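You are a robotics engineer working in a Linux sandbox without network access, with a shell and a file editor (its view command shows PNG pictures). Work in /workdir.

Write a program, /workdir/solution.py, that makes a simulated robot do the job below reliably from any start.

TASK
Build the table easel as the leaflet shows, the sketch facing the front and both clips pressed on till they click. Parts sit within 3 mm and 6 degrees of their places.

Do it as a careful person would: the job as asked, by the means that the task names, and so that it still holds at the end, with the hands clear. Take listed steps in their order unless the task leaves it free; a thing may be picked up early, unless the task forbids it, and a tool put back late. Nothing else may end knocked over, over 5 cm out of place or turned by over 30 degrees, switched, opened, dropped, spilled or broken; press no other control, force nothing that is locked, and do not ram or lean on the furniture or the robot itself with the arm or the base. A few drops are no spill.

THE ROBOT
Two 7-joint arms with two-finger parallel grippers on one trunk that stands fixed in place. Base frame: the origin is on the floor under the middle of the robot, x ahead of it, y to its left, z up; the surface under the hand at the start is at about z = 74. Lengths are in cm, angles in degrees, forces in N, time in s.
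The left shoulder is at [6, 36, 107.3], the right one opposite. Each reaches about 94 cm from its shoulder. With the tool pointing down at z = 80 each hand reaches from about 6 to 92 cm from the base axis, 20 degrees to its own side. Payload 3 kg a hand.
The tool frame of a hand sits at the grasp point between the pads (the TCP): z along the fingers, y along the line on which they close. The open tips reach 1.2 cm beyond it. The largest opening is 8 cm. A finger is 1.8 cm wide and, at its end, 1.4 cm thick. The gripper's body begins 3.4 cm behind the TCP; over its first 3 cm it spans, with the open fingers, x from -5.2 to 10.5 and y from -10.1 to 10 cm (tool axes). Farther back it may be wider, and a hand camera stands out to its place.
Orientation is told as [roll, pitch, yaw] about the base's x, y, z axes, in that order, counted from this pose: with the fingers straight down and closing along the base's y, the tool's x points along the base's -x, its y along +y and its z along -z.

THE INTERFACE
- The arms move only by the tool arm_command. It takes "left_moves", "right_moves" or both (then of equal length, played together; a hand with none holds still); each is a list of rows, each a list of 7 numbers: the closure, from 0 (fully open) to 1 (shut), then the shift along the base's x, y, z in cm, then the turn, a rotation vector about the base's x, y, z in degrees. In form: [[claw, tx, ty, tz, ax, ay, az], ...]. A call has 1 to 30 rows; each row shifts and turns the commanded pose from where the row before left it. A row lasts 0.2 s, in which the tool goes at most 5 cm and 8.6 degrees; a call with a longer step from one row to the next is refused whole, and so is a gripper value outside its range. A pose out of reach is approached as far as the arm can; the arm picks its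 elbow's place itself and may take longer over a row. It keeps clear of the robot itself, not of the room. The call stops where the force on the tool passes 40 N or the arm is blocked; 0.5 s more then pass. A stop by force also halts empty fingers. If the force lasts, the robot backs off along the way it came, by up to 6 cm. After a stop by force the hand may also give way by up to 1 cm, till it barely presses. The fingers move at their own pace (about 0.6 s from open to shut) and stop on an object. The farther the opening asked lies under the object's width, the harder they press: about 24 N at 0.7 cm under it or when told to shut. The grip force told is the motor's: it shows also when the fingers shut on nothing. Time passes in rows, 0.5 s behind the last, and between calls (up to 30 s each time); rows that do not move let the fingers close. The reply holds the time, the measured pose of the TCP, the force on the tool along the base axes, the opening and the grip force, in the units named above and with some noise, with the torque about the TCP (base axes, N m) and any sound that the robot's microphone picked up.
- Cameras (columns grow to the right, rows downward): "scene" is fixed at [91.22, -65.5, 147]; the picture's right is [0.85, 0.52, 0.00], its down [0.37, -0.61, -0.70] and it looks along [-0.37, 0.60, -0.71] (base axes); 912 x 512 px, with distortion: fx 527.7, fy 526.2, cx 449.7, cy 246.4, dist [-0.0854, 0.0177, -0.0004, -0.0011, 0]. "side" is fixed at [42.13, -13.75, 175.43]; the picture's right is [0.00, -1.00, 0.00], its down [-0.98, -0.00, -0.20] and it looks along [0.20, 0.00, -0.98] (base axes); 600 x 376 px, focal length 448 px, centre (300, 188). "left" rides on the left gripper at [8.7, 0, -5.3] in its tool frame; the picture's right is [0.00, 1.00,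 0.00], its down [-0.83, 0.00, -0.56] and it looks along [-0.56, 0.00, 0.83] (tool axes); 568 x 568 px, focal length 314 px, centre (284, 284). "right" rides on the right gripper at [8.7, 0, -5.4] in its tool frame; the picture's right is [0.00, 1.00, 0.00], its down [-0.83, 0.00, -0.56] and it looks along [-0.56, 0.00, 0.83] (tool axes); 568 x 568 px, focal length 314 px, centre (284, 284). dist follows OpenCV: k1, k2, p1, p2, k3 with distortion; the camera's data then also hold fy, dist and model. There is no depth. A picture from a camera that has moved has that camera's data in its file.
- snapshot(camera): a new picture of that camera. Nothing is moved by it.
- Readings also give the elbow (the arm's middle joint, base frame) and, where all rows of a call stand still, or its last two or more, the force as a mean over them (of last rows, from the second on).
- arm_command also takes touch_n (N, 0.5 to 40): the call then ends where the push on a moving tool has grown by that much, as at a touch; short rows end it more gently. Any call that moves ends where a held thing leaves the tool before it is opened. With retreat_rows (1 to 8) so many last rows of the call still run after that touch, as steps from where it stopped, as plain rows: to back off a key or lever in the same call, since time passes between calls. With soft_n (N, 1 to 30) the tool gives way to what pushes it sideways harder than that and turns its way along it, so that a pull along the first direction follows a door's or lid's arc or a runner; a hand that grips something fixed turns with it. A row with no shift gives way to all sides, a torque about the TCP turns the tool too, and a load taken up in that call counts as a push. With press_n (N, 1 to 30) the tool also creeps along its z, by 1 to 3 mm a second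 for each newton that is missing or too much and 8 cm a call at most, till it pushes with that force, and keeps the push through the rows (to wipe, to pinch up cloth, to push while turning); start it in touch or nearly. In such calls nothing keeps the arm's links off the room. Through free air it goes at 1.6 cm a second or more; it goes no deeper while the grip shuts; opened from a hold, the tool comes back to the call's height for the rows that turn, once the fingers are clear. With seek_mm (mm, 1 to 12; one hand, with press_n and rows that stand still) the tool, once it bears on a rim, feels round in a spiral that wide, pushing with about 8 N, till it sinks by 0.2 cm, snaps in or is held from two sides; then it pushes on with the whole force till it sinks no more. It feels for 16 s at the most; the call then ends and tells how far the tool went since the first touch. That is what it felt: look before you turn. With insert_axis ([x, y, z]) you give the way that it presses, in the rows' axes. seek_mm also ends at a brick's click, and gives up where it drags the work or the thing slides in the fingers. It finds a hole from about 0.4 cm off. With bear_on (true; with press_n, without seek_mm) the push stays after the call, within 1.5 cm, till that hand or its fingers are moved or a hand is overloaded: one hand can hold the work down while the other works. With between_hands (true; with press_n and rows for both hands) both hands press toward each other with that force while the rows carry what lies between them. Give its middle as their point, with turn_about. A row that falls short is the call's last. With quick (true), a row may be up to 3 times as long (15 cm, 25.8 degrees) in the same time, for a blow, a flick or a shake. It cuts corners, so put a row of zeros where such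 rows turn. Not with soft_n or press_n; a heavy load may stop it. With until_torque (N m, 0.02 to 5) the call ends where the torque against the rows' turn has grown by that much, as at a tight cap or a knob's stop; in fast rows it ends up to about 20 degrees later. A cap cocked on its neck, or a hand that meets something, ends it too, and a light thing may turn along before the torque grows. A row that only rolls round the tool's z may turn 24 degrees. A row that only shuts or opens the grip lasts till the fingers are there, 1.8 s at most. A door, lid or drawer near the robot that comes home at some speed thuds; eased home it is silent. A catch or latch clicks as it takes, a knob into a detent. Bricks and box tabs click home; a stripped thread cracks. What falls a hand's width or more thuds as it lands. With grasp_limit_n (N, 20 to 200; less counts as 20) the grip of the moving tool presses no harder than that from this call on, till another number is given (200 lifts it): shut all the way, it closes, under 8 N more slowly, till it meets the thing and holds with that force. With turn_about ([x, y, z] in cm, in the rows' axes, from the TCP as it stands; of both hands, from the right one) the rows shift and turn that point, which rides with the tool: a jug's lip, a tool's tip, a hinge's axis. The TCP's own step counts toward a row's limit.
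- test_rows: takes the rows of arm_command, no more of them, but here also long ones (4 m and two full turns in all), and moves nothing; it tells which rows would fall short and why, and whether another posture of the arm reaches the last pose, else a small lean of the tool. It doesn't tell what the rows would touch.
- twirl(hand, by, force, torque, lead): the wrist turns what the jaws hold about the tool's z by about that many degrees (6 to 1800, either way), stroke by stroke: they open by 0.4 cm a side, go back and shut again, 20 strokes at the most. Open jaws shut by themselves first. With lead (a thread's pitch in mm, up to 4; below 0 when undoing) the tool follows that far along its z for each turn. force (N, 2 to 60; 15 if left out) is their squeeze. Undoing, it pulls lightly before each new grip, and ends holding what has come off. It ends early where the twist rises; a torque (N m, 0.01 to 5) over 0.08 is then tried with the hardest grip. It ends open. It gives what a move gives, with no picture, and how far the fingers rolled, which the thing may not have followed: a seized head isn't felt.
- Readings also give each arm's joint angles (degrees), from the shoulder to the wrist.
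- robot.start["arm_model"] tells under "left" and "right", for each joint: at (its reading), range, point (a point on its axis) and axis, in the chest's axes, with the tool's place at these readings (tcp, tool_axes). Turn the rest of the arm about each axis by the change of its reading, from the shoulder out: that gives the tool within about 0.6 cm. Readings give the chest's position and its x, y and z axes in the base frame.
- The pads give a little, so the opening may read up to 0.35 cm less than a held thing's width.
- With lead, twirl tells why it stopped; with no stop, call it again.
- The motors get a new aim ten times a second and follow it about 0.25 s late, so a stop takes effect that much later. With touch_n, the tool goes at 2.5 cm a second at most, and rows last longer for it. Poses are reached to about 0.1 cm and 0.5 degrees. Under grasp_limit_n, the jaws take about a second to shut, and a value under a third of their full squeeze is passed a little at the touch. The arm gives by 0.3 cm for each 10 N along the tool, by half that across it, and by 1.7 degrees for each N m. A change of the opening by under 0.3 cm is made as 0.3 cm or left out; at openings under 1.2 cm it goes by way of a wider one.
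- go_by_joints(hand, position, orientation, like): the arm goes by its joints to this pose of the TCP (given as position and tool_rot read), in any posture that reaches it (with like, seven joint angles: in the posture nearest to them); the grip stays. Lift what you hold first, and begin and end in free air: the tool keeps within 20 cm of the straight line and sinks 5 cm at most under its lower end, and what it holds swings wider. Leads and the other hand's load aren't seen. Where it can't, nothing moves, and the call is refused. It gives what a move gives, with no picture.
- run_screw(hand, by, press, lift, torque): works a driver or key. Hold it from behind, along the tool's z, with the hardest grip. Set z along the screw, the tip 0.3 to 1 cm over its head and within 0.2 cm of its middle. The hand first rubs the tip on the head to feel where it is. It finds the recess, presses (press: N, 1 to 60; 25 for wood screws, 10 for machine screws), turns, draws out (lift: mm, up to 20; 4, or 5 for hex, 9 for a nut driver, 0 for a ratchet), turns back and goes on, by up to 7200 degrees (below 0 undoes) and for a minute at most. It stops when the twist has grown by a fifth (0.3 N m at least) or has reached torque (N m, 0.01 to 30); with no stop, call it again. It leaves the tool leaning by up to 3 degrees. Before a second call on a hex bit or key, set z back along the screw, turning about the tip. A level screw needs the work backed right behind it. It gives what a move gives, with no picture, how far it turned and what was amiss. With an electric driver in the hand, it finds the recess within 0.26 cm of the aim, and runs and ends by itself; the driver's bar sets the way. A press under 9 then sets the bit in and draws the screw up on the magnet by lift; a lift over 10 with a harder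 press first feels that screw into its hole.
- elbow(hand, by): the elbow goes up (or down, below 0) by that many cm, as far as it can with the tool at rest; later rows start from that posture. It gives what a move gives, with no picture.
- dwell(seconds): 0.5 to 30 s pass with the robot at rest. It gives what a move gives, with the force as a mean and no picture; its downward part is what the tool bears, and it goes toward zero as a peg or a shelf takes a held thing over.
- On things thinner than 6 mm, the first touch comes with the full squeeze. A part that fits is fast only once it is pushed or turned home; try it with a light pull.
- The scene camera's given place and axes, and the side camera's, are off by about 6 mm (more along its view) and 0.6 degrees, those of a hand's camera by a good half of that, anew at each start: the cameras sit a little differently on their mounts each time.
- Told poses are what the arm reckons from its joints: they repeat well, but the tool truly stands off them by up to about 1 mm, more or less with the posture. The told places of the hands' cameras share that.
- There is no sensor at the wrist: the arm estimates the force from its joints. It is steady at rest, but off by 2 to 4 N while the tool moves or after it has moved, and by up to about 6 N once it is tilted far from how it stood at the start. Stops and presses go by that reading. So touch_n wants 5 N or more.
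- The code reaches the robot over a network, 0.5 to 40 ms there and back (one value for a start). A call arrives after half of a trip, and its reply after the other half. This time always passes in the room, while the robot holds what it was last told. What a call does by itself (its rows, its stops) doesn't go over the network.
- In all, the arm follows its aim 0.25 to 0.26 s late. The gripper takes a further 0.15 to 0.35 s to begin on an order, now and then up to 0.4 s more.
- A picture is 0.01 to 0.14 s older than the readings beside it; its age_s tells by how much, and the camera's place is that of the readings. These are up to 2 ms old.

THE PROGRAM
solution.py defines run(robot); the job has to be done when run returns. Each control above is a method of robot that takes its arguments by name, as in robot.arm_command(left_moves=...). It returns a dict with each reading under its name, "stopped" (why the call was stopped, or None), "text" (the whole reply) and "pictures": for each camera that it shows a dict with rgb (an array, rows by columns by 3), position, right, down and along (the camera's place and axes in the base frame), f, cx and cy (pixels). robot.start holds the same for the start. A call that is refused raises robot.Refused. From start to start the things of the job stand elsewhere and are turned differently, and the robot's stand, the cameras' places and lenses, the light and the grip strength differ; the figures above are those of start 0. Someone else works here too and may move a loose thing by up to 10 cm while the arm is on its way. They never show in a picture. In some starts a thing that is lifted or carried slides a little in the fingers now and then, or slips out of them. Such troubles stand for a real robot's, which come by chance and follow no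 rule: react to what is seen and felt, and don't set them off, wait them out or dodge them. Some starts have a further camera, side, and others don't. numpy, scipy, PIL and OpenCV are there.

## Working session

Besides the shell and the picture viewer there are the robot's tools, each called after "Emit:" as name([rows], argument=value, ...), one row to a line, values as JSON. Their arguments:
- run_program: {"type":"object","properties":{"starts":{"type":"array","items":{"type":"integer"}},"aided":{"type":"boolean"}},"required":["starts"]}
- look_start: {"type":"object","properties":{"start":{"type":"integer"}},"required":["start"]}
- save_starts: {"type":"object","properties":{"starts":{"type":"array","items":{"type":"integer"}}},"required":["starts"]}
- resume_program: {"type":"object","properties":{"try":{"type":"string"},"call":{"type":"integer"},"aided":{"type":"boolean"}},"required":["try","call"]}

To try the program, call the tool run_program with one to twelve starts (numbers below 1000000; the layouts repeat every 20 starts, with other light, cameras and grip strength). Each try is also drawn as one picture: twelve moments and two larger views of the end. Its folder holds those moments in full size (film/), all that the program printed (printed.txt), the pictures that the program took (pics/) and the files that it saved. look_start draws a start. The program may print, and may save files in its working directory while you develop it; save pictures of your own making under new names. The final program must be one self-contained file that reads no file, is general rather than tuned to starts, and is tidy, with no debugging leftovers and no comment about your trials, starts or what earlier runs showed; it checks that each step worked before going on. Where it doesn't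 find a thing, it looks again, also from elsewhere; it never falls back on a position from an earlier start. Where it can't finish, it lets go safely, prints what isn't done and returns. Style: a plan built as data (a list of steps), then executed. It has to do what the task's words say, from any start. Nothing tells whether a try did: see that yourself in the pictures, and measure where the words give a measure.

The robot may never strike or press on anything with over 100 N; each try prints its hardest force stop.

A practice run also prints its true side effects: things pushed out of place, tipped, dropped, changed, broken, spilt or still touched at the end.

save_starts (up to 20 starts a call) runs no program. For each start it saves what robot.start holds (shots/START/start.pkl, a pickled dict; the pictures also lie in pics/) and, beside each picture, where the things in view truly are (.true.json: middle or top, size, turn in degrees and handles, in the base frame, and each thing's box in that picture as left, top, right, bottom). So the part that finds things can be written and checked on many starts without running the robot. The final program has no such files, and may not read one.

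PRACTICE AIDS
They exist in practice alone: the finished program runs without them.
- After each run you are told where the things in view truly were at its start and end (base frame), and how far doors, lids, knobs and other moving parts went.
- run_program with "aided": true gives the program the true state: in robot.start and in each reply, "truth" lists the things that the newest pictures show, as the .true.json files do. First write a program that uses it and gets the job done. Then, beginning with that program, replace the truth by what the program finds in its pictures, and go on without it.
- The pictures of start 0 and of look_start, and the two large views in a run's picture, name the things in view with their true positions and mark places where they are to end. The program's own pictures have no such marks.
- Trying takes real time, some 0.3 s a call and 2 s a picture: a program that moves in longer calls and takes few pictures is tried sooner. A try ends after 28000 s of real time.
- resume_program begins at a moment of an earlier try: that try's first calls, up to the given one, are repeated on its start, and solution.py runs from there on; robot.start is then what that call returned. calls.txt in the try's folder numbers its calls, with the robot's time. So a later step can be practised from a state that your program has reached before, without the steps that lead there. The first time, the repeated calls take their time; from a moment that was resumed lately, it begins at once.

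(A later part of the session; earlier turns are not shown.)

```bash
cd /workdir; cut -c1-260 runs/051_start176/log.txt | head -150
```

```text
24 24s seeking base 0 False 0
24 24s seeking base 8 False 0.92
24 24s found base 0.92 [56.51 10.1 75.05] [0 0 1]
24 24s seeking rack 0 False 0
24 24s seeking rack 8 False 0.87
24 24s found rack 0.87 [52.54 34.54 75.02] [0 0 1]
24 24s seeking holder 0 False 0
24 24s seeking holder 8 False 0.9
24 24s found holder 0.9 [61.53 -19.17 75.99] [0 0 1]
24 24s seeking side 6 False 0.79
24 24s found side 0.79 [57.53 38.49 82.26] [0 0 1]
24 24s seeking side 4 False 0.73
24 24s found side 0.73 [57.52 30.5 82.29] [0 0 1]
24 24s seeking board 3 False 0.81
24 24s found board 0.81 [65.55 -19.11 82.21] [0 0 1]
24 24s seeking clip 4 False 0.84
24 24s found clip 0.84 [58.27 -15.21 77.86] [0 0.01 1]
24 24s seeking clip 3 False 0.84
24 24s found clip 0.84 [58.39 -23.2 77.84] [0 0.01 1]
24 24s seeking ledge 1 False 0.16
24 24s seeking ledge 14 False 0.79
24 24s found ledge 0.79 [34.85 9.96 75.17] [0 0 1]
24 24s seeking rail 4 False 0.01
24 24s seeking rail 14 False 0.76
24 24s found rail 0.76 [35.85 32.1 75.45] [0 0.02 1]
24 24s seeking rail 4 False 0.01
24 24s seeking rail 14 False 0.72
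24 24s found rail 0.72 [59.76 43.85 75.51] [0 0.02 1]
24 24s seeking cup 1 False 0
24 24s seeking cup 14 False 0.77
24 24s found cup 0.77 [49.94 -9.02 77.05] [0 0 1]
24 24s ==== right side
24 24s way right side put in left [0 0.7 12.3] 0.9 0.17 [58.76 7.45 74.84] None
30 67s relocate side 0.97 0.9 136 [0.1 0.02 -0.03] [-0.03 -0.22 0.02]
33 70s relocate side 0.94 0.96 216 [0.01 -0.03 -0.02] [-0.01 -0.01 0.09]
35 72s gripped 0.85 37 [0.4 -0.1 0]
40 77s measure ba 0.91/428.0
40 77s measure ba 0.91/429.0 si 0.78/237.0
40 77s at [6.56] [[-0.07 0]] 0
43 84s watcher [30.54 -4.82 17.19] 55.78
45 84s measure ba 0.85/719.5 [-0.04 0.03 0.01]
45 84s measure ba 0.85/719.5 si 0.81/359.5 [0 0.06 -0.03]
45 84s at [6.54] [[-0.06 0.02]] 0
49 87s measure ba 0.78/777.5 [-0.03 0.03 0.01]
49 87s measure ba 0.78/776.5 si 0.83/374.0 [0.01 0.04 -0.01]
49 87s at [2.12] [[0.06 -0.02]] 0
49 87s rim 1.2 0 [0 0]
52 91s down -0.35 False [0.86] [[-0.05 0.01]] [-1.2 -1.6 1.8]
54 91s measure ba 0.80/734.0 [-0.04 0.03 -0.01]
54 91s measure ba 0.81/731.0 si 0.82/340.0 [0 0.04 0]
54 91s at [0.83] [[-0.05 0.02]] 0
56 95s home 0 [-0.05] [[0.07 0.01]] [-2 -0.3 4.7] 0
58 95s measure ba 0.78/744.5 [-0.04 0.03 -0.01]
58 95s measure ba 0.79/732.5 si 0.78/331.0 [0.01 0.04 0]
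58 95s at [-0.02] [[0.01 0.01]] 0
63 99s measure ba 0.84/687.0 [-0.05 0.02 -0.02]
63 99s released 0.89 [0.02 0 -0.03 0.23 -0.04 0.12]
63 99s ==== left side
63 99s way left side put in left [0 0.7 12.3] 0.9 22.47 [51.09 16.54 74.87] None
68 115s relocate side 0.88 0.95 126 [0.06 -0.01 -0.02] [0.07 -0.11 0.16]
71 118s relocate side 0.95 0.91 197.5 [-0.01 -0.02 -0.03] [0.01 -0.01 -0.12]
73 120s gripped 0.86 36.7 [-0.9 -0.8 -0.2]
78 124s measure si 0.90/193.0 ba 0.86/232.0
78 124s measure si 0.90/193.0 ba 0.86/232.0 si 0.91/198.5
78 124s at [6.63] [[0.02 0.05]] 0
81 132s watcher [28.09 -12.34 17.27] 27.78
83 132s measure si 0.94/401.0 ba 0.82/672.5 [-0.01 0 -0.07]
83 132s measure si 0.94/401.0 ba 0.83/674.5 si 0.92/367.5 [0.01 0.02 0]
83 132s at [6.6] [[0.05 0]] 0
87 135s measure si 0.94/393.0 ba 0.81/649.5 [0.01 -0.01 -0.08]
87 135s measure si 0.95/393.0 ba 0.81/653.5 si 0.95/344.5 [0.01 0.03 0]
87 135s at [2.12] [[0.12 -0.01]] 0
87 135s rim 1.2 0 [0 0]
90 140s down -0.35 False [0.84] [[-0.03 0.05]] [-2.5 -0.3 0.2]
92 140s measure si 0.94/378.5 ba 0.76/579.5 [0 0.01 -0.09]
92 140s measure si 0.93/378.5 ba 0.76/579.5 si 0.94/313.0 [0.01 0.03 0.01]
92 140s at [0.84] [[-0.03 0.05]] 0
94 143s home 0 [-0.02] [[0.01 -0.04]] [-2.1 -0.9 5.4] 0
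96 143s measure si 0.94/370.0 ba 0.76/578.5 [0 0.01 -0.07]
96 143s measure si 0.94/370.0 ba 0.75/578.5 si 0.94/306.5 [0.01 0.03 0.01]
96 143s at [-0.01] [[0.01 -0.04]] 0
101 147s measure si 0.96/356.5 ba 0.76/668.5 [-0.02 0.01 -0.1]
101 147s released 0.96 [-0.01 -0.07 -0.01 -0.04 0.1 -0.15]
101 147s ==== low rail
101 147s way low rail put in right [-0.6 0 1.8] 0.9 0.27 [58.55 14.99 76.68] None
106 164s relocate rail 0.92 0.98 141 [-0.03 -0.02 0.02] [-0.48 -0.01 0.07]
109 167s relocate rail 0.83 0.95 128 [0.01 -0.06 -0.01] [-0.4 -0.02 -0.11]
111 169s gripped 0.85 36.7 [-0.5 2.7 1.8]
116 175s measure si 0.89/69.5 si 0.90/157.0 ba 0.92/218.5
116 175s measure si 0.86/71.0 si 0.89/156.0 ba 0.93/218.5 ra 0.95/109.0
116 175s at [18.65 18.65] [[0.01 -0.03] [0.03 -0.08]] -0.01
119 186s watcher [-1.97 26.93 20.36] 40.82
121 186s measure si 0.85/179.0 si 0.85/266.0 ba 0.78/498.0 [-0.1 0.05 0.03]
121 186s measure si 0.84/177.0 si 0.86/266.0 ba 0.78/497.0 ra 0.93/268.0 [0.02 -0.03 -0.02]
121 186s at [18.65 18.73] [[0 -0.09] [0.01 -0.02]] -0.01
125 193s measure si 0.70/101.5 si 0.77/174.5 ba 0.74/407.0 [-0.06 0.05 0]
125 193s measure si 0.69/101.5 si 0.77/174.0 ba 0.72/408.0 ra 0.91/190.0 [-0.01 0.02 -0.01]
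125 193s at [3.68 3.63] [[-0.07 -0.09] [-0.04 -0.01]] -0.03
125 193s rim 2.8 1 [0 0]
128 198s down -0.35 False [3.18 2.46] [[-0.06 0.27] [-0.04 0.26]] [-1.6 1.8 -0.3]
130 198s measure si 0.62/102.0 si 0.70/133.0 ba 0.73/394.0 [-0.06 0.05 0.01]
130 198s measure si 0.64/102.0 si 0.70/133.0 ba 0.72/394.0 ra 0.93/189.0 [0.01 0.02 0]
130 198s at [3.15 2.46] [[-0.04 0.26] [-0.05 0.26]] -0.01
130 198s rim 2.8 0 [0 0]
133 201s down -0.35 False [2.51 1.82] [[-0.01 0.25] [-0.02 0.25]] [-1.1 1.6 -0.3]
135 201s measure si 0.72/104.5 si 0.74/128.0 ba 0.71/392.5 [-0.07 0.08 0.01]
135 201s measure si 0.72/104.5 si 0.72/128.0 ba 0.71/391.5 ra 0.88/187.0 [0.01 0.02 0.01]
135 201s at [2.52 1.77] [[0.01 0.3] [0 0.27]] -0.02
135 201s rim 1.4 1 [0 0]
138 206s down -0.35 False [1.73 1.07] [[0.01 0.02] [0.01 0]] [-3.4 1.8 0.8]
140 206s measure si 0.67/112.0 si 0.76/119.0 ba 0.75/388.0 [-0.06 0.08 0.01]
140 206s measure si 0.68/112.0 si 0.76/119.0 ba 0.75/388.0 ra 0.83/184.5 [0 0.02 0]
140 206s at [1.75 1.08] [[-0.01 0.02] [-0.01 0.01]] -0.02
140 206s rim 1.4 0 [0 0]
143 210s down -0.35 False [1.03 0.33] [[0 0.03] [0 -0.01]] [-3 1.4 1.3]
145 210s measure si 0.67/111.0 si 0.80/119.5 ba 0.78/363.5 [-0.06 0.07 0]
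145 210s measure si 0.68/112.0 si 0.81/120.5 ba 0.78/362.5 ra 0.78/179.0 [-0.02 0.02 -0.01]
145 210s at [1.04 0.34] [[0.04 0.01] [-0.01 -0.06]] 0.03
147 213s home 0 [0 -0.03] [[-0.08 0.03] [-0.11 0.06]] [-4.1 -1.2 5.5] -0.04
149 213s measure si 0.63/103.5 si 0.82/151.5 ba 0.75/374.0 [-0.06 0.06 0]
149 213s measure si 0.63/103.5 si 0.83/151.5 ba 0.75/374.0 ra 0.86/173.0 [0.01 0.02 0]
149 213s at [-0.02 -0.02] [[-0.02 0.03] [-0.06 0.03]] 0.04
154 218s measure si 0.83/229.5 si 0.71/523.5 ba 0.77/495.0 [-0.07 0.07 0.01]
154 218s released 0.98 [-0.04 0 -0.01 -0.28 -0.11 0.09]
154 218s ==== top rail
154 218s way top rail drag left [-3.96 0.44 4.71] 0 17 [55.3 44.71 74.12] None
161 264s relocate rail 0.82 0.96 142 [-0.07 -0.03 -0.02] [0.04 0.03 -0.09]
167 273s relocate rail 0.46 0.17 167 [-0.37 -0.5 -0.01] [-0.88 0 -1.73]
167 273s PRINT Looking again, because the part did not follow the fingers.
167 273s TROUBLE the part did not follow the fingers
203 314s seeking rail 4 False 0.51
203 314s seeking rail 14 False 0.51
203 314s seeking rail 4 True 0.51
203 314s seeking rail 16 True 0.87
203 314s reconsider rail 0.15 0.87
203 314s moved [55.88 44.15 75.37] [0 -0.66 0.75]
203 314s measure si 0.85/460.0 si 0.93/696.0 ra 0.90/635.0 ba 0.85/2309.0 [-0.02 0.01 -0.01]
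203 314s   seated left side [0.01 -0.04 -0.01 0.03 0.03 0.2]
203 314s   seated right side [-0.02 0.04 -0.03 0.01 0.16 0.17]
203 314s   seated low rail [-0.07 0.03 0.01 -0.18 0.17 0.29]
203 314s ==== top rail
203 314s way top rail drag left [4.32 -1.9 3.6] 0 0 [46.03 46.81 74.32] None
208 350s relocate rail 0.93 0.89 133 [-0.04 0.09 -0.12] [-1.96 0.29 0.27]
212 361s heard thud, thud
215 364s relocate rail 0.09 0.22 142 [-0.37 -0.47 0] [-1.16 0 0.1]
215 364s PRINT Looking again, because the part did not follow the fingers.
215 364s TROUBLE the part did not follow the fingers
251 404s seeking rail 4 False 0.06
251 404s seeking rail 14 False 0.32
251 404s seeking rail 4 True 0.32
```

```bash
cd /workdir; cut -c1-260 runs/051_start176/log.txt | sed -n 150,230p; cat src/h_grips.py
```

```text
251 404s seeking rail 4 True 0.32
251 404s seeking rail 16 True 0.32
251 404s seeking rail 8 True 0.36
251 404s reconsider rail 0 0.36
251 404s seeking rail 3 False 0.06
251 404s seeking rail 14 False 0.32
251 404s seeking rail 3 True 0.32
251 404s seeking rail 16 True 0.32
251 404s seeking rail 8 True 0.36
251 404s measure si 0.84/457.5 si 0.93/710.5 ra 0.89/677.5 ba 0.86/2207.0 [-0.01 -0.01 0.01]
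251 404s doubt rack 0.07 3822
251 404s seeking rack 1 False 0.06
251 404s seeking rack 8 False 0.84
251 404s reconsider rack 0.04 0.84
251 404s moved [45.3 37.17 74.97] [0 0 1]
251 404s seeking rail 3 False 0.06
251 404s seeking rail 14 False 0.32
251 404s seeking rail 3 True 0.32
251 404s seeking rail 16 True 0.32
251 404s seeking rail 8 True 0.36
266 452s seeking rail 3 False 0.06
266 452s seeking rail 14 False 0.25
266 452s seeking rail 3 True 0.25
266 452s seeking rail 16 True 0.25
266 452s seeking rail 8 True 0.26
278 489s seeking rail 3 False 0.05
278 489s seeking rail 14 False 0.25
278 489s seeking rail 3 True 0.25
278 489s seeking rail 16 True 0.25
278 489s seeking rail 8 True 0.27
293 532s seeking rail 3 False 0.05
293 532s seeking rail 14 False 0.25
293 532s seeking rail 3 True 0.25
293 532s seeking rail 16 True 0.25
293 532s seeking rail 8 True 0.25
293 532s   seated left side [0 -0.05 -0.01 0.04 0.09 0.2]
293 532s   seated right side [-0.02 0.04 -0.02 0.04 0.23 0.14]
293 532s   seated low rail [-0.05 0.04 0 -0.11 0.07 0.31]
293 532s ==== top rail
293 532s PRINT Looking again, because the rail is not to be seen.
293 532s TROUBLE the rail is not to be seen
315 587s seeking rail 3 False 0.06
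315 587s seeking rail 14 False 0.32
315 587s seeking rail 3 True 0.32
315 587s seeking rail 16 True 0.32
315 587s seeking rail 8 True 0.37
315 587s measure si 0.86/337.5 si 0.93/679.5 ra 0.84/497.0 ba 0.90/1851.5 [0 0.02 -0.01]
315 587s seeking rail 3 False 0.07
315 587s seeking rail 14 False 0.32
315 587s seeking rail 3 True 0.32
315 587s seeking rail 16 True 0.32
315 587s seeking rail 8 True 0.37
330 631s seeking rail 3 False 0.07
330 631s seeking rail 14 False 0.22
330 631s seeking rail 3 True 0.22
330 631s seeking rail 16 True 0.24
330 631s seeking rail 8 True 0.24
342 662s seeking rail 3 False 0.05
342 662s seeking rail 14 False 0.22
342 662s seeking rail 3 True 0.22
342 662s seeking rail 16 True 0.22
342 662s seeking rail 8 True 0.29
357 701s seeking rail 3 False 0.05
357 701s seeking rail 14 False 0.26
357 701s seeking rail 3 True 0.26
357 701s seeking rail 16 True 0.26
357 701s seeking rail 8 True 0.33
357 701s   seated left side [0.01 -0.03 0.01 0.02 0.1 0.16]
357 701s   seated right side [-0.02 0.04 -0.01 0.01 0.22 0.15]
357 701s   seated low rail [-0.06 0.05 0 -0.04 0.09 0.23]
357 701s ==== top rail
357 701s PRINT Looking again, because the rail is not to be seen.
357 701s TROUBLE the rail is not to be seen
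379 750s seeking rail 3 False 0.06
379 750s seeking rail 14 False 0.34
379 750s seeking rail 3 True 0.34
379 750s seeking rail 16 True 0.34
379 750s seeking rail 8 True 0.37
379 750s measure si 0.87/340.0 si 0.94/680.5 ra 0.85/486.0 ba 0.91/1857.0 [0 0.01 -0.02]
379 750s seeking rail 3 False 0.07
379 750s seeking rail 14 False 0.34


# ---------------------------------------------------------------------------- choosing a grip

# tool, closing: the tool's pose in the part's frame once it is held, and while the fingers close on it;
# slack: how much wider than the part they open for it; rock: by how many degrees it can rock between the pads.
FIRM, HINGED, WEDGED = 0.4, 2.0, 5.0
Grip = namedtuple("Grip", "tool closing width cost slack rock", defaults=[1.6, FIRM])
# A part in a hinged grip swings down, unless it is kept this near to upright: the cosine of its tilt.
HANGING = 0.93

# Where each part can be pinched: the point between the pads, the line on which they close, the width, a cost.
PINCHES = {
    SIDE: [((0, 0.7, 12.3), X, 0.9, 0)]
    + [((0, y, z), X, 0.9, 4) for y, z in ((-4.6, 2), (4.8, 2), (0, 1.2), (2.4, 9))],
    RAIL: [((x, 0, z), Y, 0.9, 0.3 * abs(x) + cost) for x in (0, -0.6, 0.6, -3, 3, -7.5, 7.5)
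           for z, cost in ((1.8, 0), (2.6, 0.4), (1.0, 2))],
    LEDGE: [((x, 0, z), Y, 2.9, 0.1 * abs(x) + cost) for x in (0, -4, 4, -8.3, 8.3, -8.8, 8.8)
            for z, cost in ((1.5, 0), (1.8, 0.3), (0.6, 2))],
    BOARD: [((x, 0, z), Y, 0.6, 0.2 * abs(x) + z - 13.3) for x in (0, -2.5, 2.5, -8.3, 8.3) for z in (13.3, 14.1)]
    + [((x, 0, z), Y, 0.6, 4) for x, z in ((-8.3, 8), (8.3, 8), (-8.3, 1.4), (0, 1.4), (8.3, 1.4))],
    CLIP: [((x, 0, 2.0), Y, 1.3, 3 * abs(x)) for x in (0, -0.4, 0.4, -0.9, 0.9)] + [((0, 0, 0.9), Y, 1.3, 4)],
    CUP: [(x * np.cross(across, Z) + z * Z, across, 3.6, 0.3 * abs(x) + cost) for across in (X, Y)
          for x in (0, -1.1, 1.1) for z, cost in ((4.6, 0), (5.3, 0.3), (6.0, 0.8), (0.8, 3))]
    + [(y * across + 5.2 * Z, across, 0.25, 2) for across in (X, Y) for y in (-1.675, 1.675)],
}
# A light bar that stands close to something may be taken askew: it tips into line with the pads.
SKEWS = {RAIL: (0, -15, 15), LEDGE: (0, -12, 12)}
# The same for parts that lie flat, which only the fingertips get round. A side's upright is a wedge, and of
# the board they get only the ears beside its notches, which turn between them as on a hinge.
WEDGE = turn(X, -7.7) @ Y
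TIP_PINCHES = {
    SIDE: [((0, -3.9, 1.8), Z, 3.6, 1), ((0, 5.2, 2.3), Z, 4.6, 2)]
    + [((0, 0.13 + 0.1375 * z, z), WEDGE, 7.1 - 0.273 * z, 2) for z in (6.3, 8.5, 11)],
    RAIL: [((x, 0, 1.4), Z, 2.8, 1 + 0.1 * abs(x)) for x in (0, -2, 2, -4.3, 4.3, -7.4, 7.4, -7.9, 7.9)],
    LEDGE: [((x, 0, 1.15), Z, 2.3, 1 + 0.1 * abs(x)) for x in (0, -4, 4, -8.5, 8.5)],
    CLIP: [((0, 0, z), X, 3.0, 1) for z in (1.3, 1.9)] + [((0, 0, 1.3), Z, 2.6, 1)],
    CUP: [((0, 0, 3.0), Z, 6.0, 3)],
    BOARD: [((x, 0, 16.05), X, 2.4, 1) for x in (-8.3, 8.3)],
}
SLANTS = (-48, -42, -34, -25, -17, -8, 0, 8, 17, 25, 34, 42, 48)


def tool_axes(across, along):
    """The two ways to hold the tool along one line and close it along another: with the camera to either side."""
    return [np.c_[np.cross(way, along), way, along] for way in (across, -across)]


@functools.cache
def grips(kind):
    """All grips on a part: each pinch from every direction."""
    found = []
    for (point, across, width, cost), skew in itertools.product(PINCHES[kind], SKEWS.get(kind, (0,))):
        for along in (turn(across, degrees) @ -Z for degrees in np.arange(0, 360, 7.5)):
            if not skew or along[2] < -0.8:
                found += [Grip(pose(point, axes), pose(point, turn(X, skew) @ axes), width, cost + abs(skew) / 5)
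                          for axes in tool_axes(across, along)]
    thin = X if kind is SIDE else Y
    for (point, across, width, cost), down in itertools.product(TIP_PINCHES.get(kind, ()), (thin, -thin)):
        for degrees, slack in itertools.product((0,) if kind is BOARD else SLANTS, (1.6, 0.7)):
            along, slant = turn(across, degrees) @ down, np.tan(np.radians(degrees))
            tips = point + (kind.solid.high @ thin - 0.2) * down + 1.2 * slant * np.cross(across, down)
            tcp = tips - (1.2 + 0.9 * abs(slant)) * along
            rock = HINGED if kind is BOARD else WEDGED if across is WEDGE else FIRM
            found += [Grip(pose(tcp, axes), pose(tcp, axes), width, cost + (degrees / 35) ** 2 + 1.6 - slack, slack,
                           rock) for axes in tool_axes(across, along)]
    return found


def lean(tool):
    return np.degrees(np.arccos(np.clip(-tool[..., 2, 2], -1, 1)))


def strain(hand, tools, most_lean=62):
    """Postures for these tool poses and what each costs; out of reach costs without end."""
    tools = np.asarray(tools)
    postures, costs = np.zeros((len(tools), 7)), np.full(len(tools), np.inf)
    upright = lean(tools) < most_lean
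    if upright.any():
        found, reached = hand.chain.solve(tools[upright])
        room = np.minimum(found - hand.chain.low, hand.chain.high - found).min(1)
        cost = (lean(tools[upright]) / 35) ** 2 + (np.maximum(25 - room, 0) / 12) ** 2
        cost += (np.maximum(60 - found[:, 3], 0) / 15) ** 2 + (np.maximum(np.abs(found[:, 4]) - 40, 0) / 50) ** 2
        cost += np.maximum(-hand.outward * tools[upright, 1, 3], 0) / 25
        postures[upright], costs[upright] = found, np.where(reached, cost, np.inf)
    return postures, costs


def cheapest(options, extra_cost, count=1, limit=14.0):
    """The best of some (cost, option) pairs, with a further cost that is worked out only where it can matter."""
    best = []
    for cost, option in sorted(options, key=lambda entry: entry[0]):
        if cost >= limit:
            break
        cost += extra_cost(option)
        if cost < limit:
            best = sorted(best + [(cost, option)], key=lambda entry: entry[0])[:count]
            limit = best[-1][0] if len(best) == count else limit
    return best


def failures(setbacks, hand, grip):
    """How many of these failed moves were made by this hand with a grip like this one."""
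    return sum(move.hand is hand and np.less(difference(move.grip.tool, grip.tool), (3, 25)).all() for move in setbacks)


class Site:
    """A pose from which a part is taken or to which it is put, with the ways to it for a hand.

    The part comes out of it along `out`, and is free once it has gone as far as `depth`.
    """

    def __init__(self, kind, frame, room, out=Z, depth=1.5, taking=False, hold=FIRM, setbacks=()):
        self.kind, self.frame, self.room, self.out, self.depth, self.taking = kind, frame, room, out, depth, taking
        self.grips = [grip for grip in grips(kind) if grip.rock == hold]
        self.setbacks, self.known = setbacks, {}

    def tool(self, grip):
        return self.frame @ (grip.closing if self.taking else grip.tool)

    def gap(self, grip):
        return grip.width + (grip.slack if self.taking else 1.0)

    def strains(self, hand, some):
        return strain(hand, np.reshape([self.tool(grip) for grip in some], (-1, 4, 4)))[1]

    def within_reach(self, hand):
        """The grips that this hand can have here, as far as its joints go, and their costs."""
        if hand not in self.known:
            costs = self.strains(hand, self.grips)
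            costs += [grip.cost + 3 * max(failures(self.setbacks, hand, grip) - 1, 0) for grip in self.grips]
            self.known[hand] = [grip for grip, cost in zip(self.grips, costs) if cost < np.inf], costs[costs < np.inf]
        return self.known[hand]

    def remembered(self, topic, grip, work_out):
        key = topic, grip.slack, self.tool(grip).tobytes()
            self.known[key] = work_out(self.tool(grip))

    def empty_way(self, grip):
        """The cost and the poses of the open hand's way out, which is also its way in."""
        def work_out(tool):
            part = apply(self.frame, self.kind.outline)
            if not self.taking:
                part = part[(GRIPPER.distance(apply(inverse(tool), part)) > ROOMY) & (grip.rock != HINGED)]
            return self.room.plus(part).way_out(tool, [(-tool[:3, 2], 6)], self.gap(grip))
        return self.remembered("empty", grip, work_out)

    def loaded_way(self, grip):
        """The same for the hand with the part in it."""
        load, free = (self.kind.solid, inverse(grip.tool)), (self.out, self.depth + 0.4)
        return self.remembered("loaded", grip, lambda tool: min(
            (self.room.way_out(tool, [free, (way, 1.5)], grip.width, load) for way in (self.out, -tool[:3, 2])),
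            key=lambda found: found[0]))

    def cost(self, hand, grip, loaded=True):
        """What the narrowness here costs with this grip; without end if the hand or its arm has no room."""
        if grip.rock == HINGED and not self.taking and self.frame[2, 2] < HANGING:
            return np.inf
        cost, path = self.empty_way(grip)
        if path and loaded:
            more, lifting = self.loaded_way(grip)
            cost, path = cost + more, lifting and path + lifting

        def arm_follows(tool):
            postures, reached = hand.chain.solve([tool, *path], margin=6 - 25 * self.room.grace)
            clearance = min(self.room.arm_clearance(hand.chain, posture) for posture in postures)
            return reached.all() and np.ptp(postures, axis=0).max() < 90 and clearance > 1.5 - 8 * self.room.grace
        return cost if path and self.remembered(hand.name, grip, arm_follows) else np.inf


class InHand:
    """Takes the place of the site that a part comes from, when a hand holds it already."""

    def __init__(self, thing, room):
        self.kind, self.room, self.hand = thing.kind, room, thing.hand
        self.grips = [thing.grip._replace(tool=inverse(thing.frame))]
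        far, angle = difference(thing.grip.tool, self.grips[0].tool)
        self.grips += [thing.grip] * int(far < 0.4 and angle < 5)

    def within_reach(self, hand):
        some = self.grips if hand is self.hand else []
        return some, 3.0 * np.arange(len(some))

    def cost(self, hand, grip):
        return 0.0


# ---------------------------------------------------------------------------- planning a move

# A hand with this grip brings the part to a site. There the other hand may take it over, with the onward grip.
Move = namedtuple("Move", "action hand grip site onward", defaults=[None])

# Balls that cover a gripper, as middle and radius, and places at which the two hands can meet.
GRIPPER_BALLS = np.array([(0, y, -7, 4.0) for y in (-7.5, -4, 0, 4, 7.5)] + [(0, y, -1.5, 1.8) for y in (-2, 2)]
                         + [(0, 0, z, 6.5) for z in (-15, -22)] + [(9.2, 0, -6.4, 3.0), (-3.5, 0, -6.4, 2.8)])
HANDS_APART = 2.0
MEETING_PLACES = list(itertools.product((46, 56, 66), (-10, 0, 10), (94, 101, 108)))


def shortlist(hands, site, count, way=None):
    """The cheapest hands and grips for one site alone; if a way up is given, such as can set the part down so."""
    options = [(cost, (hand, grip)) for hand in hands for grip, cost in zip(*site.within_reach(hand))
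               if way is None or fits_on_table(way @ grip.tool, grip.width)]
    return cheapest(options, lambda option: site.cost(*option), count)


def fits_on_table(tool, gap):
    """Whether a hand at this pose over a level top leans little enough and keeps off that top."""
    return lean(tool) < 56 and min(apply(tool, solid.corners)[:, 2].min() for solid in (GRIPPER, fingers(gap))) > 0.05


def direct(hands, source, targets):
    """The cheapest move that brings a part straight to one of the targets."""
    options = []
    for hand in hands:
        some, costs = source.within_reach(hand)
        options += [(cost, Move("put in", hand, grip, target)) for target in targets
                    for grip, cost in zip(some, costs + target.strains(hand, some)) if grip.rock != WEDGED]

    def narrowness(move):
        if move.site.empty_way(move.grip)[0] == np.inf:
            return np.inf
        return source.cost(move.hand, move.grip) + move.site.cost(move.hand, move.grip)
    return cheapest(options, narrowness)


def setting_down(hands, source, way, spots_for):
    """The cheapest move that sets a part down this way up at a spot on the table."""
    holds = shortlist(hands, source, 25, way)
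    spots = spots_for(way) if holds else []
    options = [(cost + more, Move("set down", hand, grip, spot)) for cost, (hand, grip) in holds if spots
               for spot, more in zip(spots, strain(hand, [spot.tool(grip) for spot in spots])[1])]
    return cheapest(options, lambda move: move.site.cost(move.hand, move.grip), limit=24)


def by_way_of(hands, source, targets, way, spots_for):
    """The same for a spot from which another grip leads to one of the targets."""
    firsts = shortlist(hands, source, 25, way)
    seconds = [entry for target in targets if firsts for entry in shortlist(hands, target, 5, way)]
    spots = spots_for(way) if seconds else []
    if not spots:
        return []
    ups = [Site(spot.kind, spot.frame, spot.room, depth=spot.depth, taking=True) for spot in spots]
    putting, taking = (
        np.array([cost + strain(hand, [site.tool(grip) for site in sites])[1] for cost, (hand, grip) in holds])
        for holds, sites in ((firsts, spots), (seconds, ups)))
    least = putting.min(0) + taking.min(0)
    moves = {}

    def narrowness(i):
        down = cheapest(zip(putting[:, i], (hold for _, hold in firsts)), lambda hold: spots[i].cost(*hold))
        up = down and cheapest(zip(taking[:, i], (hold for _, hold in seconds)), lambda hold: ups[i].cost(*hold))
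        moves[i] = down and Move("set down", *down[0][1], spots[i])
        return down[0][0] + up[0][0] - least[i] if up else np.inf
    return [(cost, moves[i]) for cost, i in cheapest(zip(least, range(len(spots))), narrowness, limit=24)]


def crowding(ours, theirs):
    """What it costs to have two grippers on a part at once, for every pair of these grips."""
    radii, costs = GRIPPER_BALLS[:, 3], []
    balls = np.vstack([apply(grip.tool, GRIPPER_BALLS[:, :3]) for grip in theirs])
    ways = np.array([grip.tool[:3, 2] for grip in theirs])
    for grip in ours:
        gaps = (cdist(balls, apply(grip.tool, GRIPPER_BALLS[:, :3])) - radii).min(1).reshape(len(theirs), -1)
        gaps, angles = (gaps - radii).min(1), np.degrees(np.arccos(np.clip(ways @ grip.tool[:3, 2], -1, 1)))
        costs.append(np.where(gaps > HANDS_APART, np.maximum(6 - gaps, 0) ** 2 / 4, np.inf)
                     + np.maximum(angles - 100, 0) / 20)
    return np.array(costs)


def from_hand_to_hand(hands, source, targets, and_back=False):
    """The cheapest move to the other hand, which takes the part with a grip that leads to one of the targets.

    With `and_back` it takes it with one from which the first hand can get such a grip.
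    """
    options = []
    for giver, taker in (hands, hands[::-1]):
        firsts, putter = shortlist([giver], source, 60), giver if and_back else taker
        lasts = [entry for target in targets if firsts for entry in shortlist([putter], target, 60)]
        if lasts:
            (here, givings), (there, takings) = (
                (np.array([cost for cost, _ in some]), [grip for _, (_, grip) in some]) for some in (firsts, lasts))
            if and_back:
                middles = [grip for grip in grips(source.kind) if grip.slack > 1 and grip.rock == FIRM]
                there = (crowding(takings, middles) + there[:, None]).min(0) + [grip.cost / 4 for grip in middles]
                takings = middles
            costs = here[:, None] + there + crowding(givings, takings)
            options += [(costs[i, j], (giver, givings[i], taker, takings[j])) for i, j in np.argwhere(costs < 25)]
    found, tried = [], []
    for cost, (giver, giving, taker, taking) in sorted(options, key=lambda entry: entry[0])[:2000]:
        relation = inverse(giving.tool) @ taking.tool
        if len(found) < 4 and len(tried) < 25 and not any(
                hand is giver and difference(relation, other)[1] < 12 for hand, other in tried):
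            tried.append((giver, relation))
            found += [(cost + more, Move("hand over", giver, giving, site, taking))
                      for more, site in meeting(source, giver, giving, taker, taking)]
    return sorted(found, key=lambda entry: entry[0])[:1]


def meeting(source, giver, giving, taker, taking):
    """The best site in the air for a handover: both tools lean alike, each to the side of its own arm."""
    across = unit(apply(giving.tool, -20 * Z) - apply(taking.tool, -20 * Z)) * giver.outward
    ahead = unit(np.cross(across, 0.01 * taking.tool[:3, 0] - giving.tool[:3, 2] - taking.tool[:3, 2]))
    centred = pose(axes=[ahead, across, np.cross(ahead, across)]) @ pose(-(giving.tool + taking.tool)[:3, 3] / 2)
    frames = [pose(place, turn(Z, yaw) @ turn(Y, pitch)) @ centred
              for place in MEETING_PLACES for yaw in range(-50, 51, 25) for pitch in range(0, 360, 30)]
    (givers, here), (takers, there) = (strain(hand, np.array(frames) @ grip.tool, most_lean=95)
                                       for hand, grip in ((giver, giving), (taker, taking)))

    def narrowness(i):
        if cdist(arm_balls(giver.chain, givers[i]), arm_balls(taker.chain, takers[i])).min() < 2 * BALL + 4:
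            return np.inf
        cost = Site(source.kind, frames[i], source.room, depth=0).cost(giver, giving)
        for hand, grip, other, theirs, posture in ((taker, taking, giver, giving, givers[i]),
                                                   (giver, giving, taker, taking, takers[i])):
            if cost < np.inf:
                room = source.room.plus(arm_points(other.chain, posture, frames[i] @ theirs.tool, theirs.width + 1.0))
                cost += Site(source.kind, frames[i], room, taking=hand is taker).cost(hand, grip, loaded=False)
        return cost
    middles = np.array(frames)[:, :3] @ (*source.kind.solid.middle, 1)
    costs = here + there + (middles[:, 2] - TABLE) / 20 + np.maximum(16 - source.room.inland(middles), 0) / 2
    likely = sorted((cost, i) for i, cost in enumerate(costs) if giving.rock != HINGED or frames[i][2, 2] > HANGING)
    return [(cost, Site(source.kind, frames[i], source.room, depth=0))
            for cost, i in cheapest(likely[:40], narrowness, limit=30)]


def hoisted(hands, source):
    """The cheapest move that lifts a lying board by one of its ears, till it hangs free."""
    site = Site(source.kind, source.frame, source.room, depth=19, taking=True, hold=HINGED, setbacks=source.setbacks)
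    return [(cost, Move("hoist", *hold, site)) for cost, hold in shortlist(hands, site, 1)]


def presses(kind, frame):
    """Poses of the nearly shut fingers just over a lying part, from which their tips can come down on it."""
    skin, middle, found = apply(frame, kind.skin), apply(frame, kind.skin.mean(0)), []
    top = skin[kind.skin_normals @ frame[2, :3] > 0.7]
    reach = np.linalg.norm(top - middle, axis=1).max()
    for offset in [0 * X] + [way * reach * 0.55 for way in (X, -X, Y, -Y, Z, -Z)] * int(reach > 6):
        aim = middle + frame[:3, :3] @ offset
        near = top[np.linalg.norm((top - aim)[:, :2], axis=1) < 1.7]
        if len(near) and (not offset.any() or abs(frame[2, :3] @ unit(offset)) < 0.7):
            spot = np.r_[aim[:2], near[:, 2].max() + 0.5]
            for yaw, tilt in itertools.product(range(0, 360, 15), (0, -17, 17, -34, 34)):
                axes = turn(Z, yaw) @ turn(Y, tilt) @ TOOL_DOWN
                tool = inverse(frame) @ pose(spot - axes @ (-0.9 * np.sign(tilt), 0, 1.2), axes)
                found.append(Grip(tool, tool, 0.0, offset.any() + abs(tilt) / 20, 1.2))
    return found


def dragged(hands, source, bare):
    """The best move that slides a lying part into the open: if it can, to where the fingers get round it."""
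    kind, start, room = source.kind, source.frame, source.room
    corners, middle = apply(start, kind.solid.corners), apply(start, kind.skin.mean(0))
    near = room.points[np.linalg.norm(room.points - middle, axis=1) < 30]
    low, others = near[near[:, 2] < corners[:, 2].max() + 0.5], cKDTree(near)
    free = cKDTree(np.vstack([bare, apply(start, kind.skin)[:, :2]]))
    some = presses(kind, start) if corners[:, 2].min() < TABLE + 2.5 and np.ptp(corners[:, 2]) < 5.5 else []
    holds = cheapest([(cost + press.cost, (hand, press)) for hand in hands if some
                      for press, cost in zip(some, source.strains(hand, some))],
                     lambda hold: source.cost(*hold, loaded=False), count=30)
    if not holds:
        return []

    def leeway(frame):
        return kind.solid.distance(apply(inverse(frame), low)).min(initial=3)

    def openness(frame):
        return np.minimum(others.query(apply(frame, kind.skin[::5]) + Z)[0], 8).mean()
    ends, least = [], min(leeway(start), 0.4) - 0.15
    for heading, far, spin in itertools.product(range(0, 360, 10), (2.5, 4.5, 7, 10, 14), (0, -25, 25)):
        end = pose(middle + far * turn(Z, heading) @ X, turn(Z, spin)) @ pose(-middle) @ start
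        gain = openness(end) - openness(start)
        if (gain > 0.2 and free.query(apply(end, kind.solid.corners)[:, :2])[0].max() < 0.9
                and all(leeway(frame) > least for frame in divided([start, end], 1, 6))):
            ends.append((far / 5 + abs(spin) / 20 - gain, end))
    found = []
    for cost, end in sorted(ends, key=lambda entry: entry[0])[:24]:
        way = [Site(kind, frame, room, taking=True) for frame in divided([start, end], 3, 15)]
        for pressing, hold in cheapest(holds, lambda hold: max(site.cost(*hold, loaded=False) for site in way[::-1])):
            there = Site(kind, settled(kind, end), room, taking=True, hold=HINGED if kind is BOARD else FIRM)
            pinches = shortlist(hands, there, 1)
            found.append((cost + pressing + (pinches[0][0] if pinches else 15), Move("drag", *hold, way[-1])))
    return sorted(found, key=lambda entry: entry[0])[:1]


def lookouts(hand, room, hiders, points, blind):
    """Tool poses, well apart, from which a free hand sees these points, looking across the direction `blind`."""
    angles = list(itertools.product(range(0, 360, 15), (110, 125, 140), range(0, 360, 45)))
    cameras = [(far, pose(points.mean(0) - far * axes[:, 2], axes @ turn(X, aside)))
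               for axes in Rotation.from_euler("ZXZ", angles, degrees=True).as_matrix()
               for far in (22, 27, 33, 40) for aside in (8, -20)]
    tools = np.array([camera for _, camera in cameras]) @ inverse(hand.mount)
    sights = unit(points.mean(0) - np.array([camera[:3, 3] for _, camera in cameras]))
    postures, costs = strain(hand, tools)
    costs = 0.3 * costs + [(far / 20) ** 2 for far, _ in cameras] + 6 * (sights @ blind) ** 2 + 2 * sights[:, 2] ** 2

    @functools.cache
    def hindrance(i):
        if room.spare(tools[i], WIDEST).min() < 3 or room.arm_clearance(hand.chain, postures[i]) < 3.5:
            return np.inf
        seen_from = inverse(cameras[i][1])
        solids = [(solid, seen_from @ frame) for solid, frame in hiders + [(fingers(WIDEST), tools[i])]]
        return 7 * (first_hit(solids, apply(seen_from, points)) < 0.99).mean()
    for _ in range(4):
        for _, i in cheapest(zip(costs, range(len(tools))), hindrance):
            costs[np.linalg.norm(tools[:, :3, 3] - tools[i, :3, 3], axis=1) < 14] = np.inf
            yield tools[i]
```

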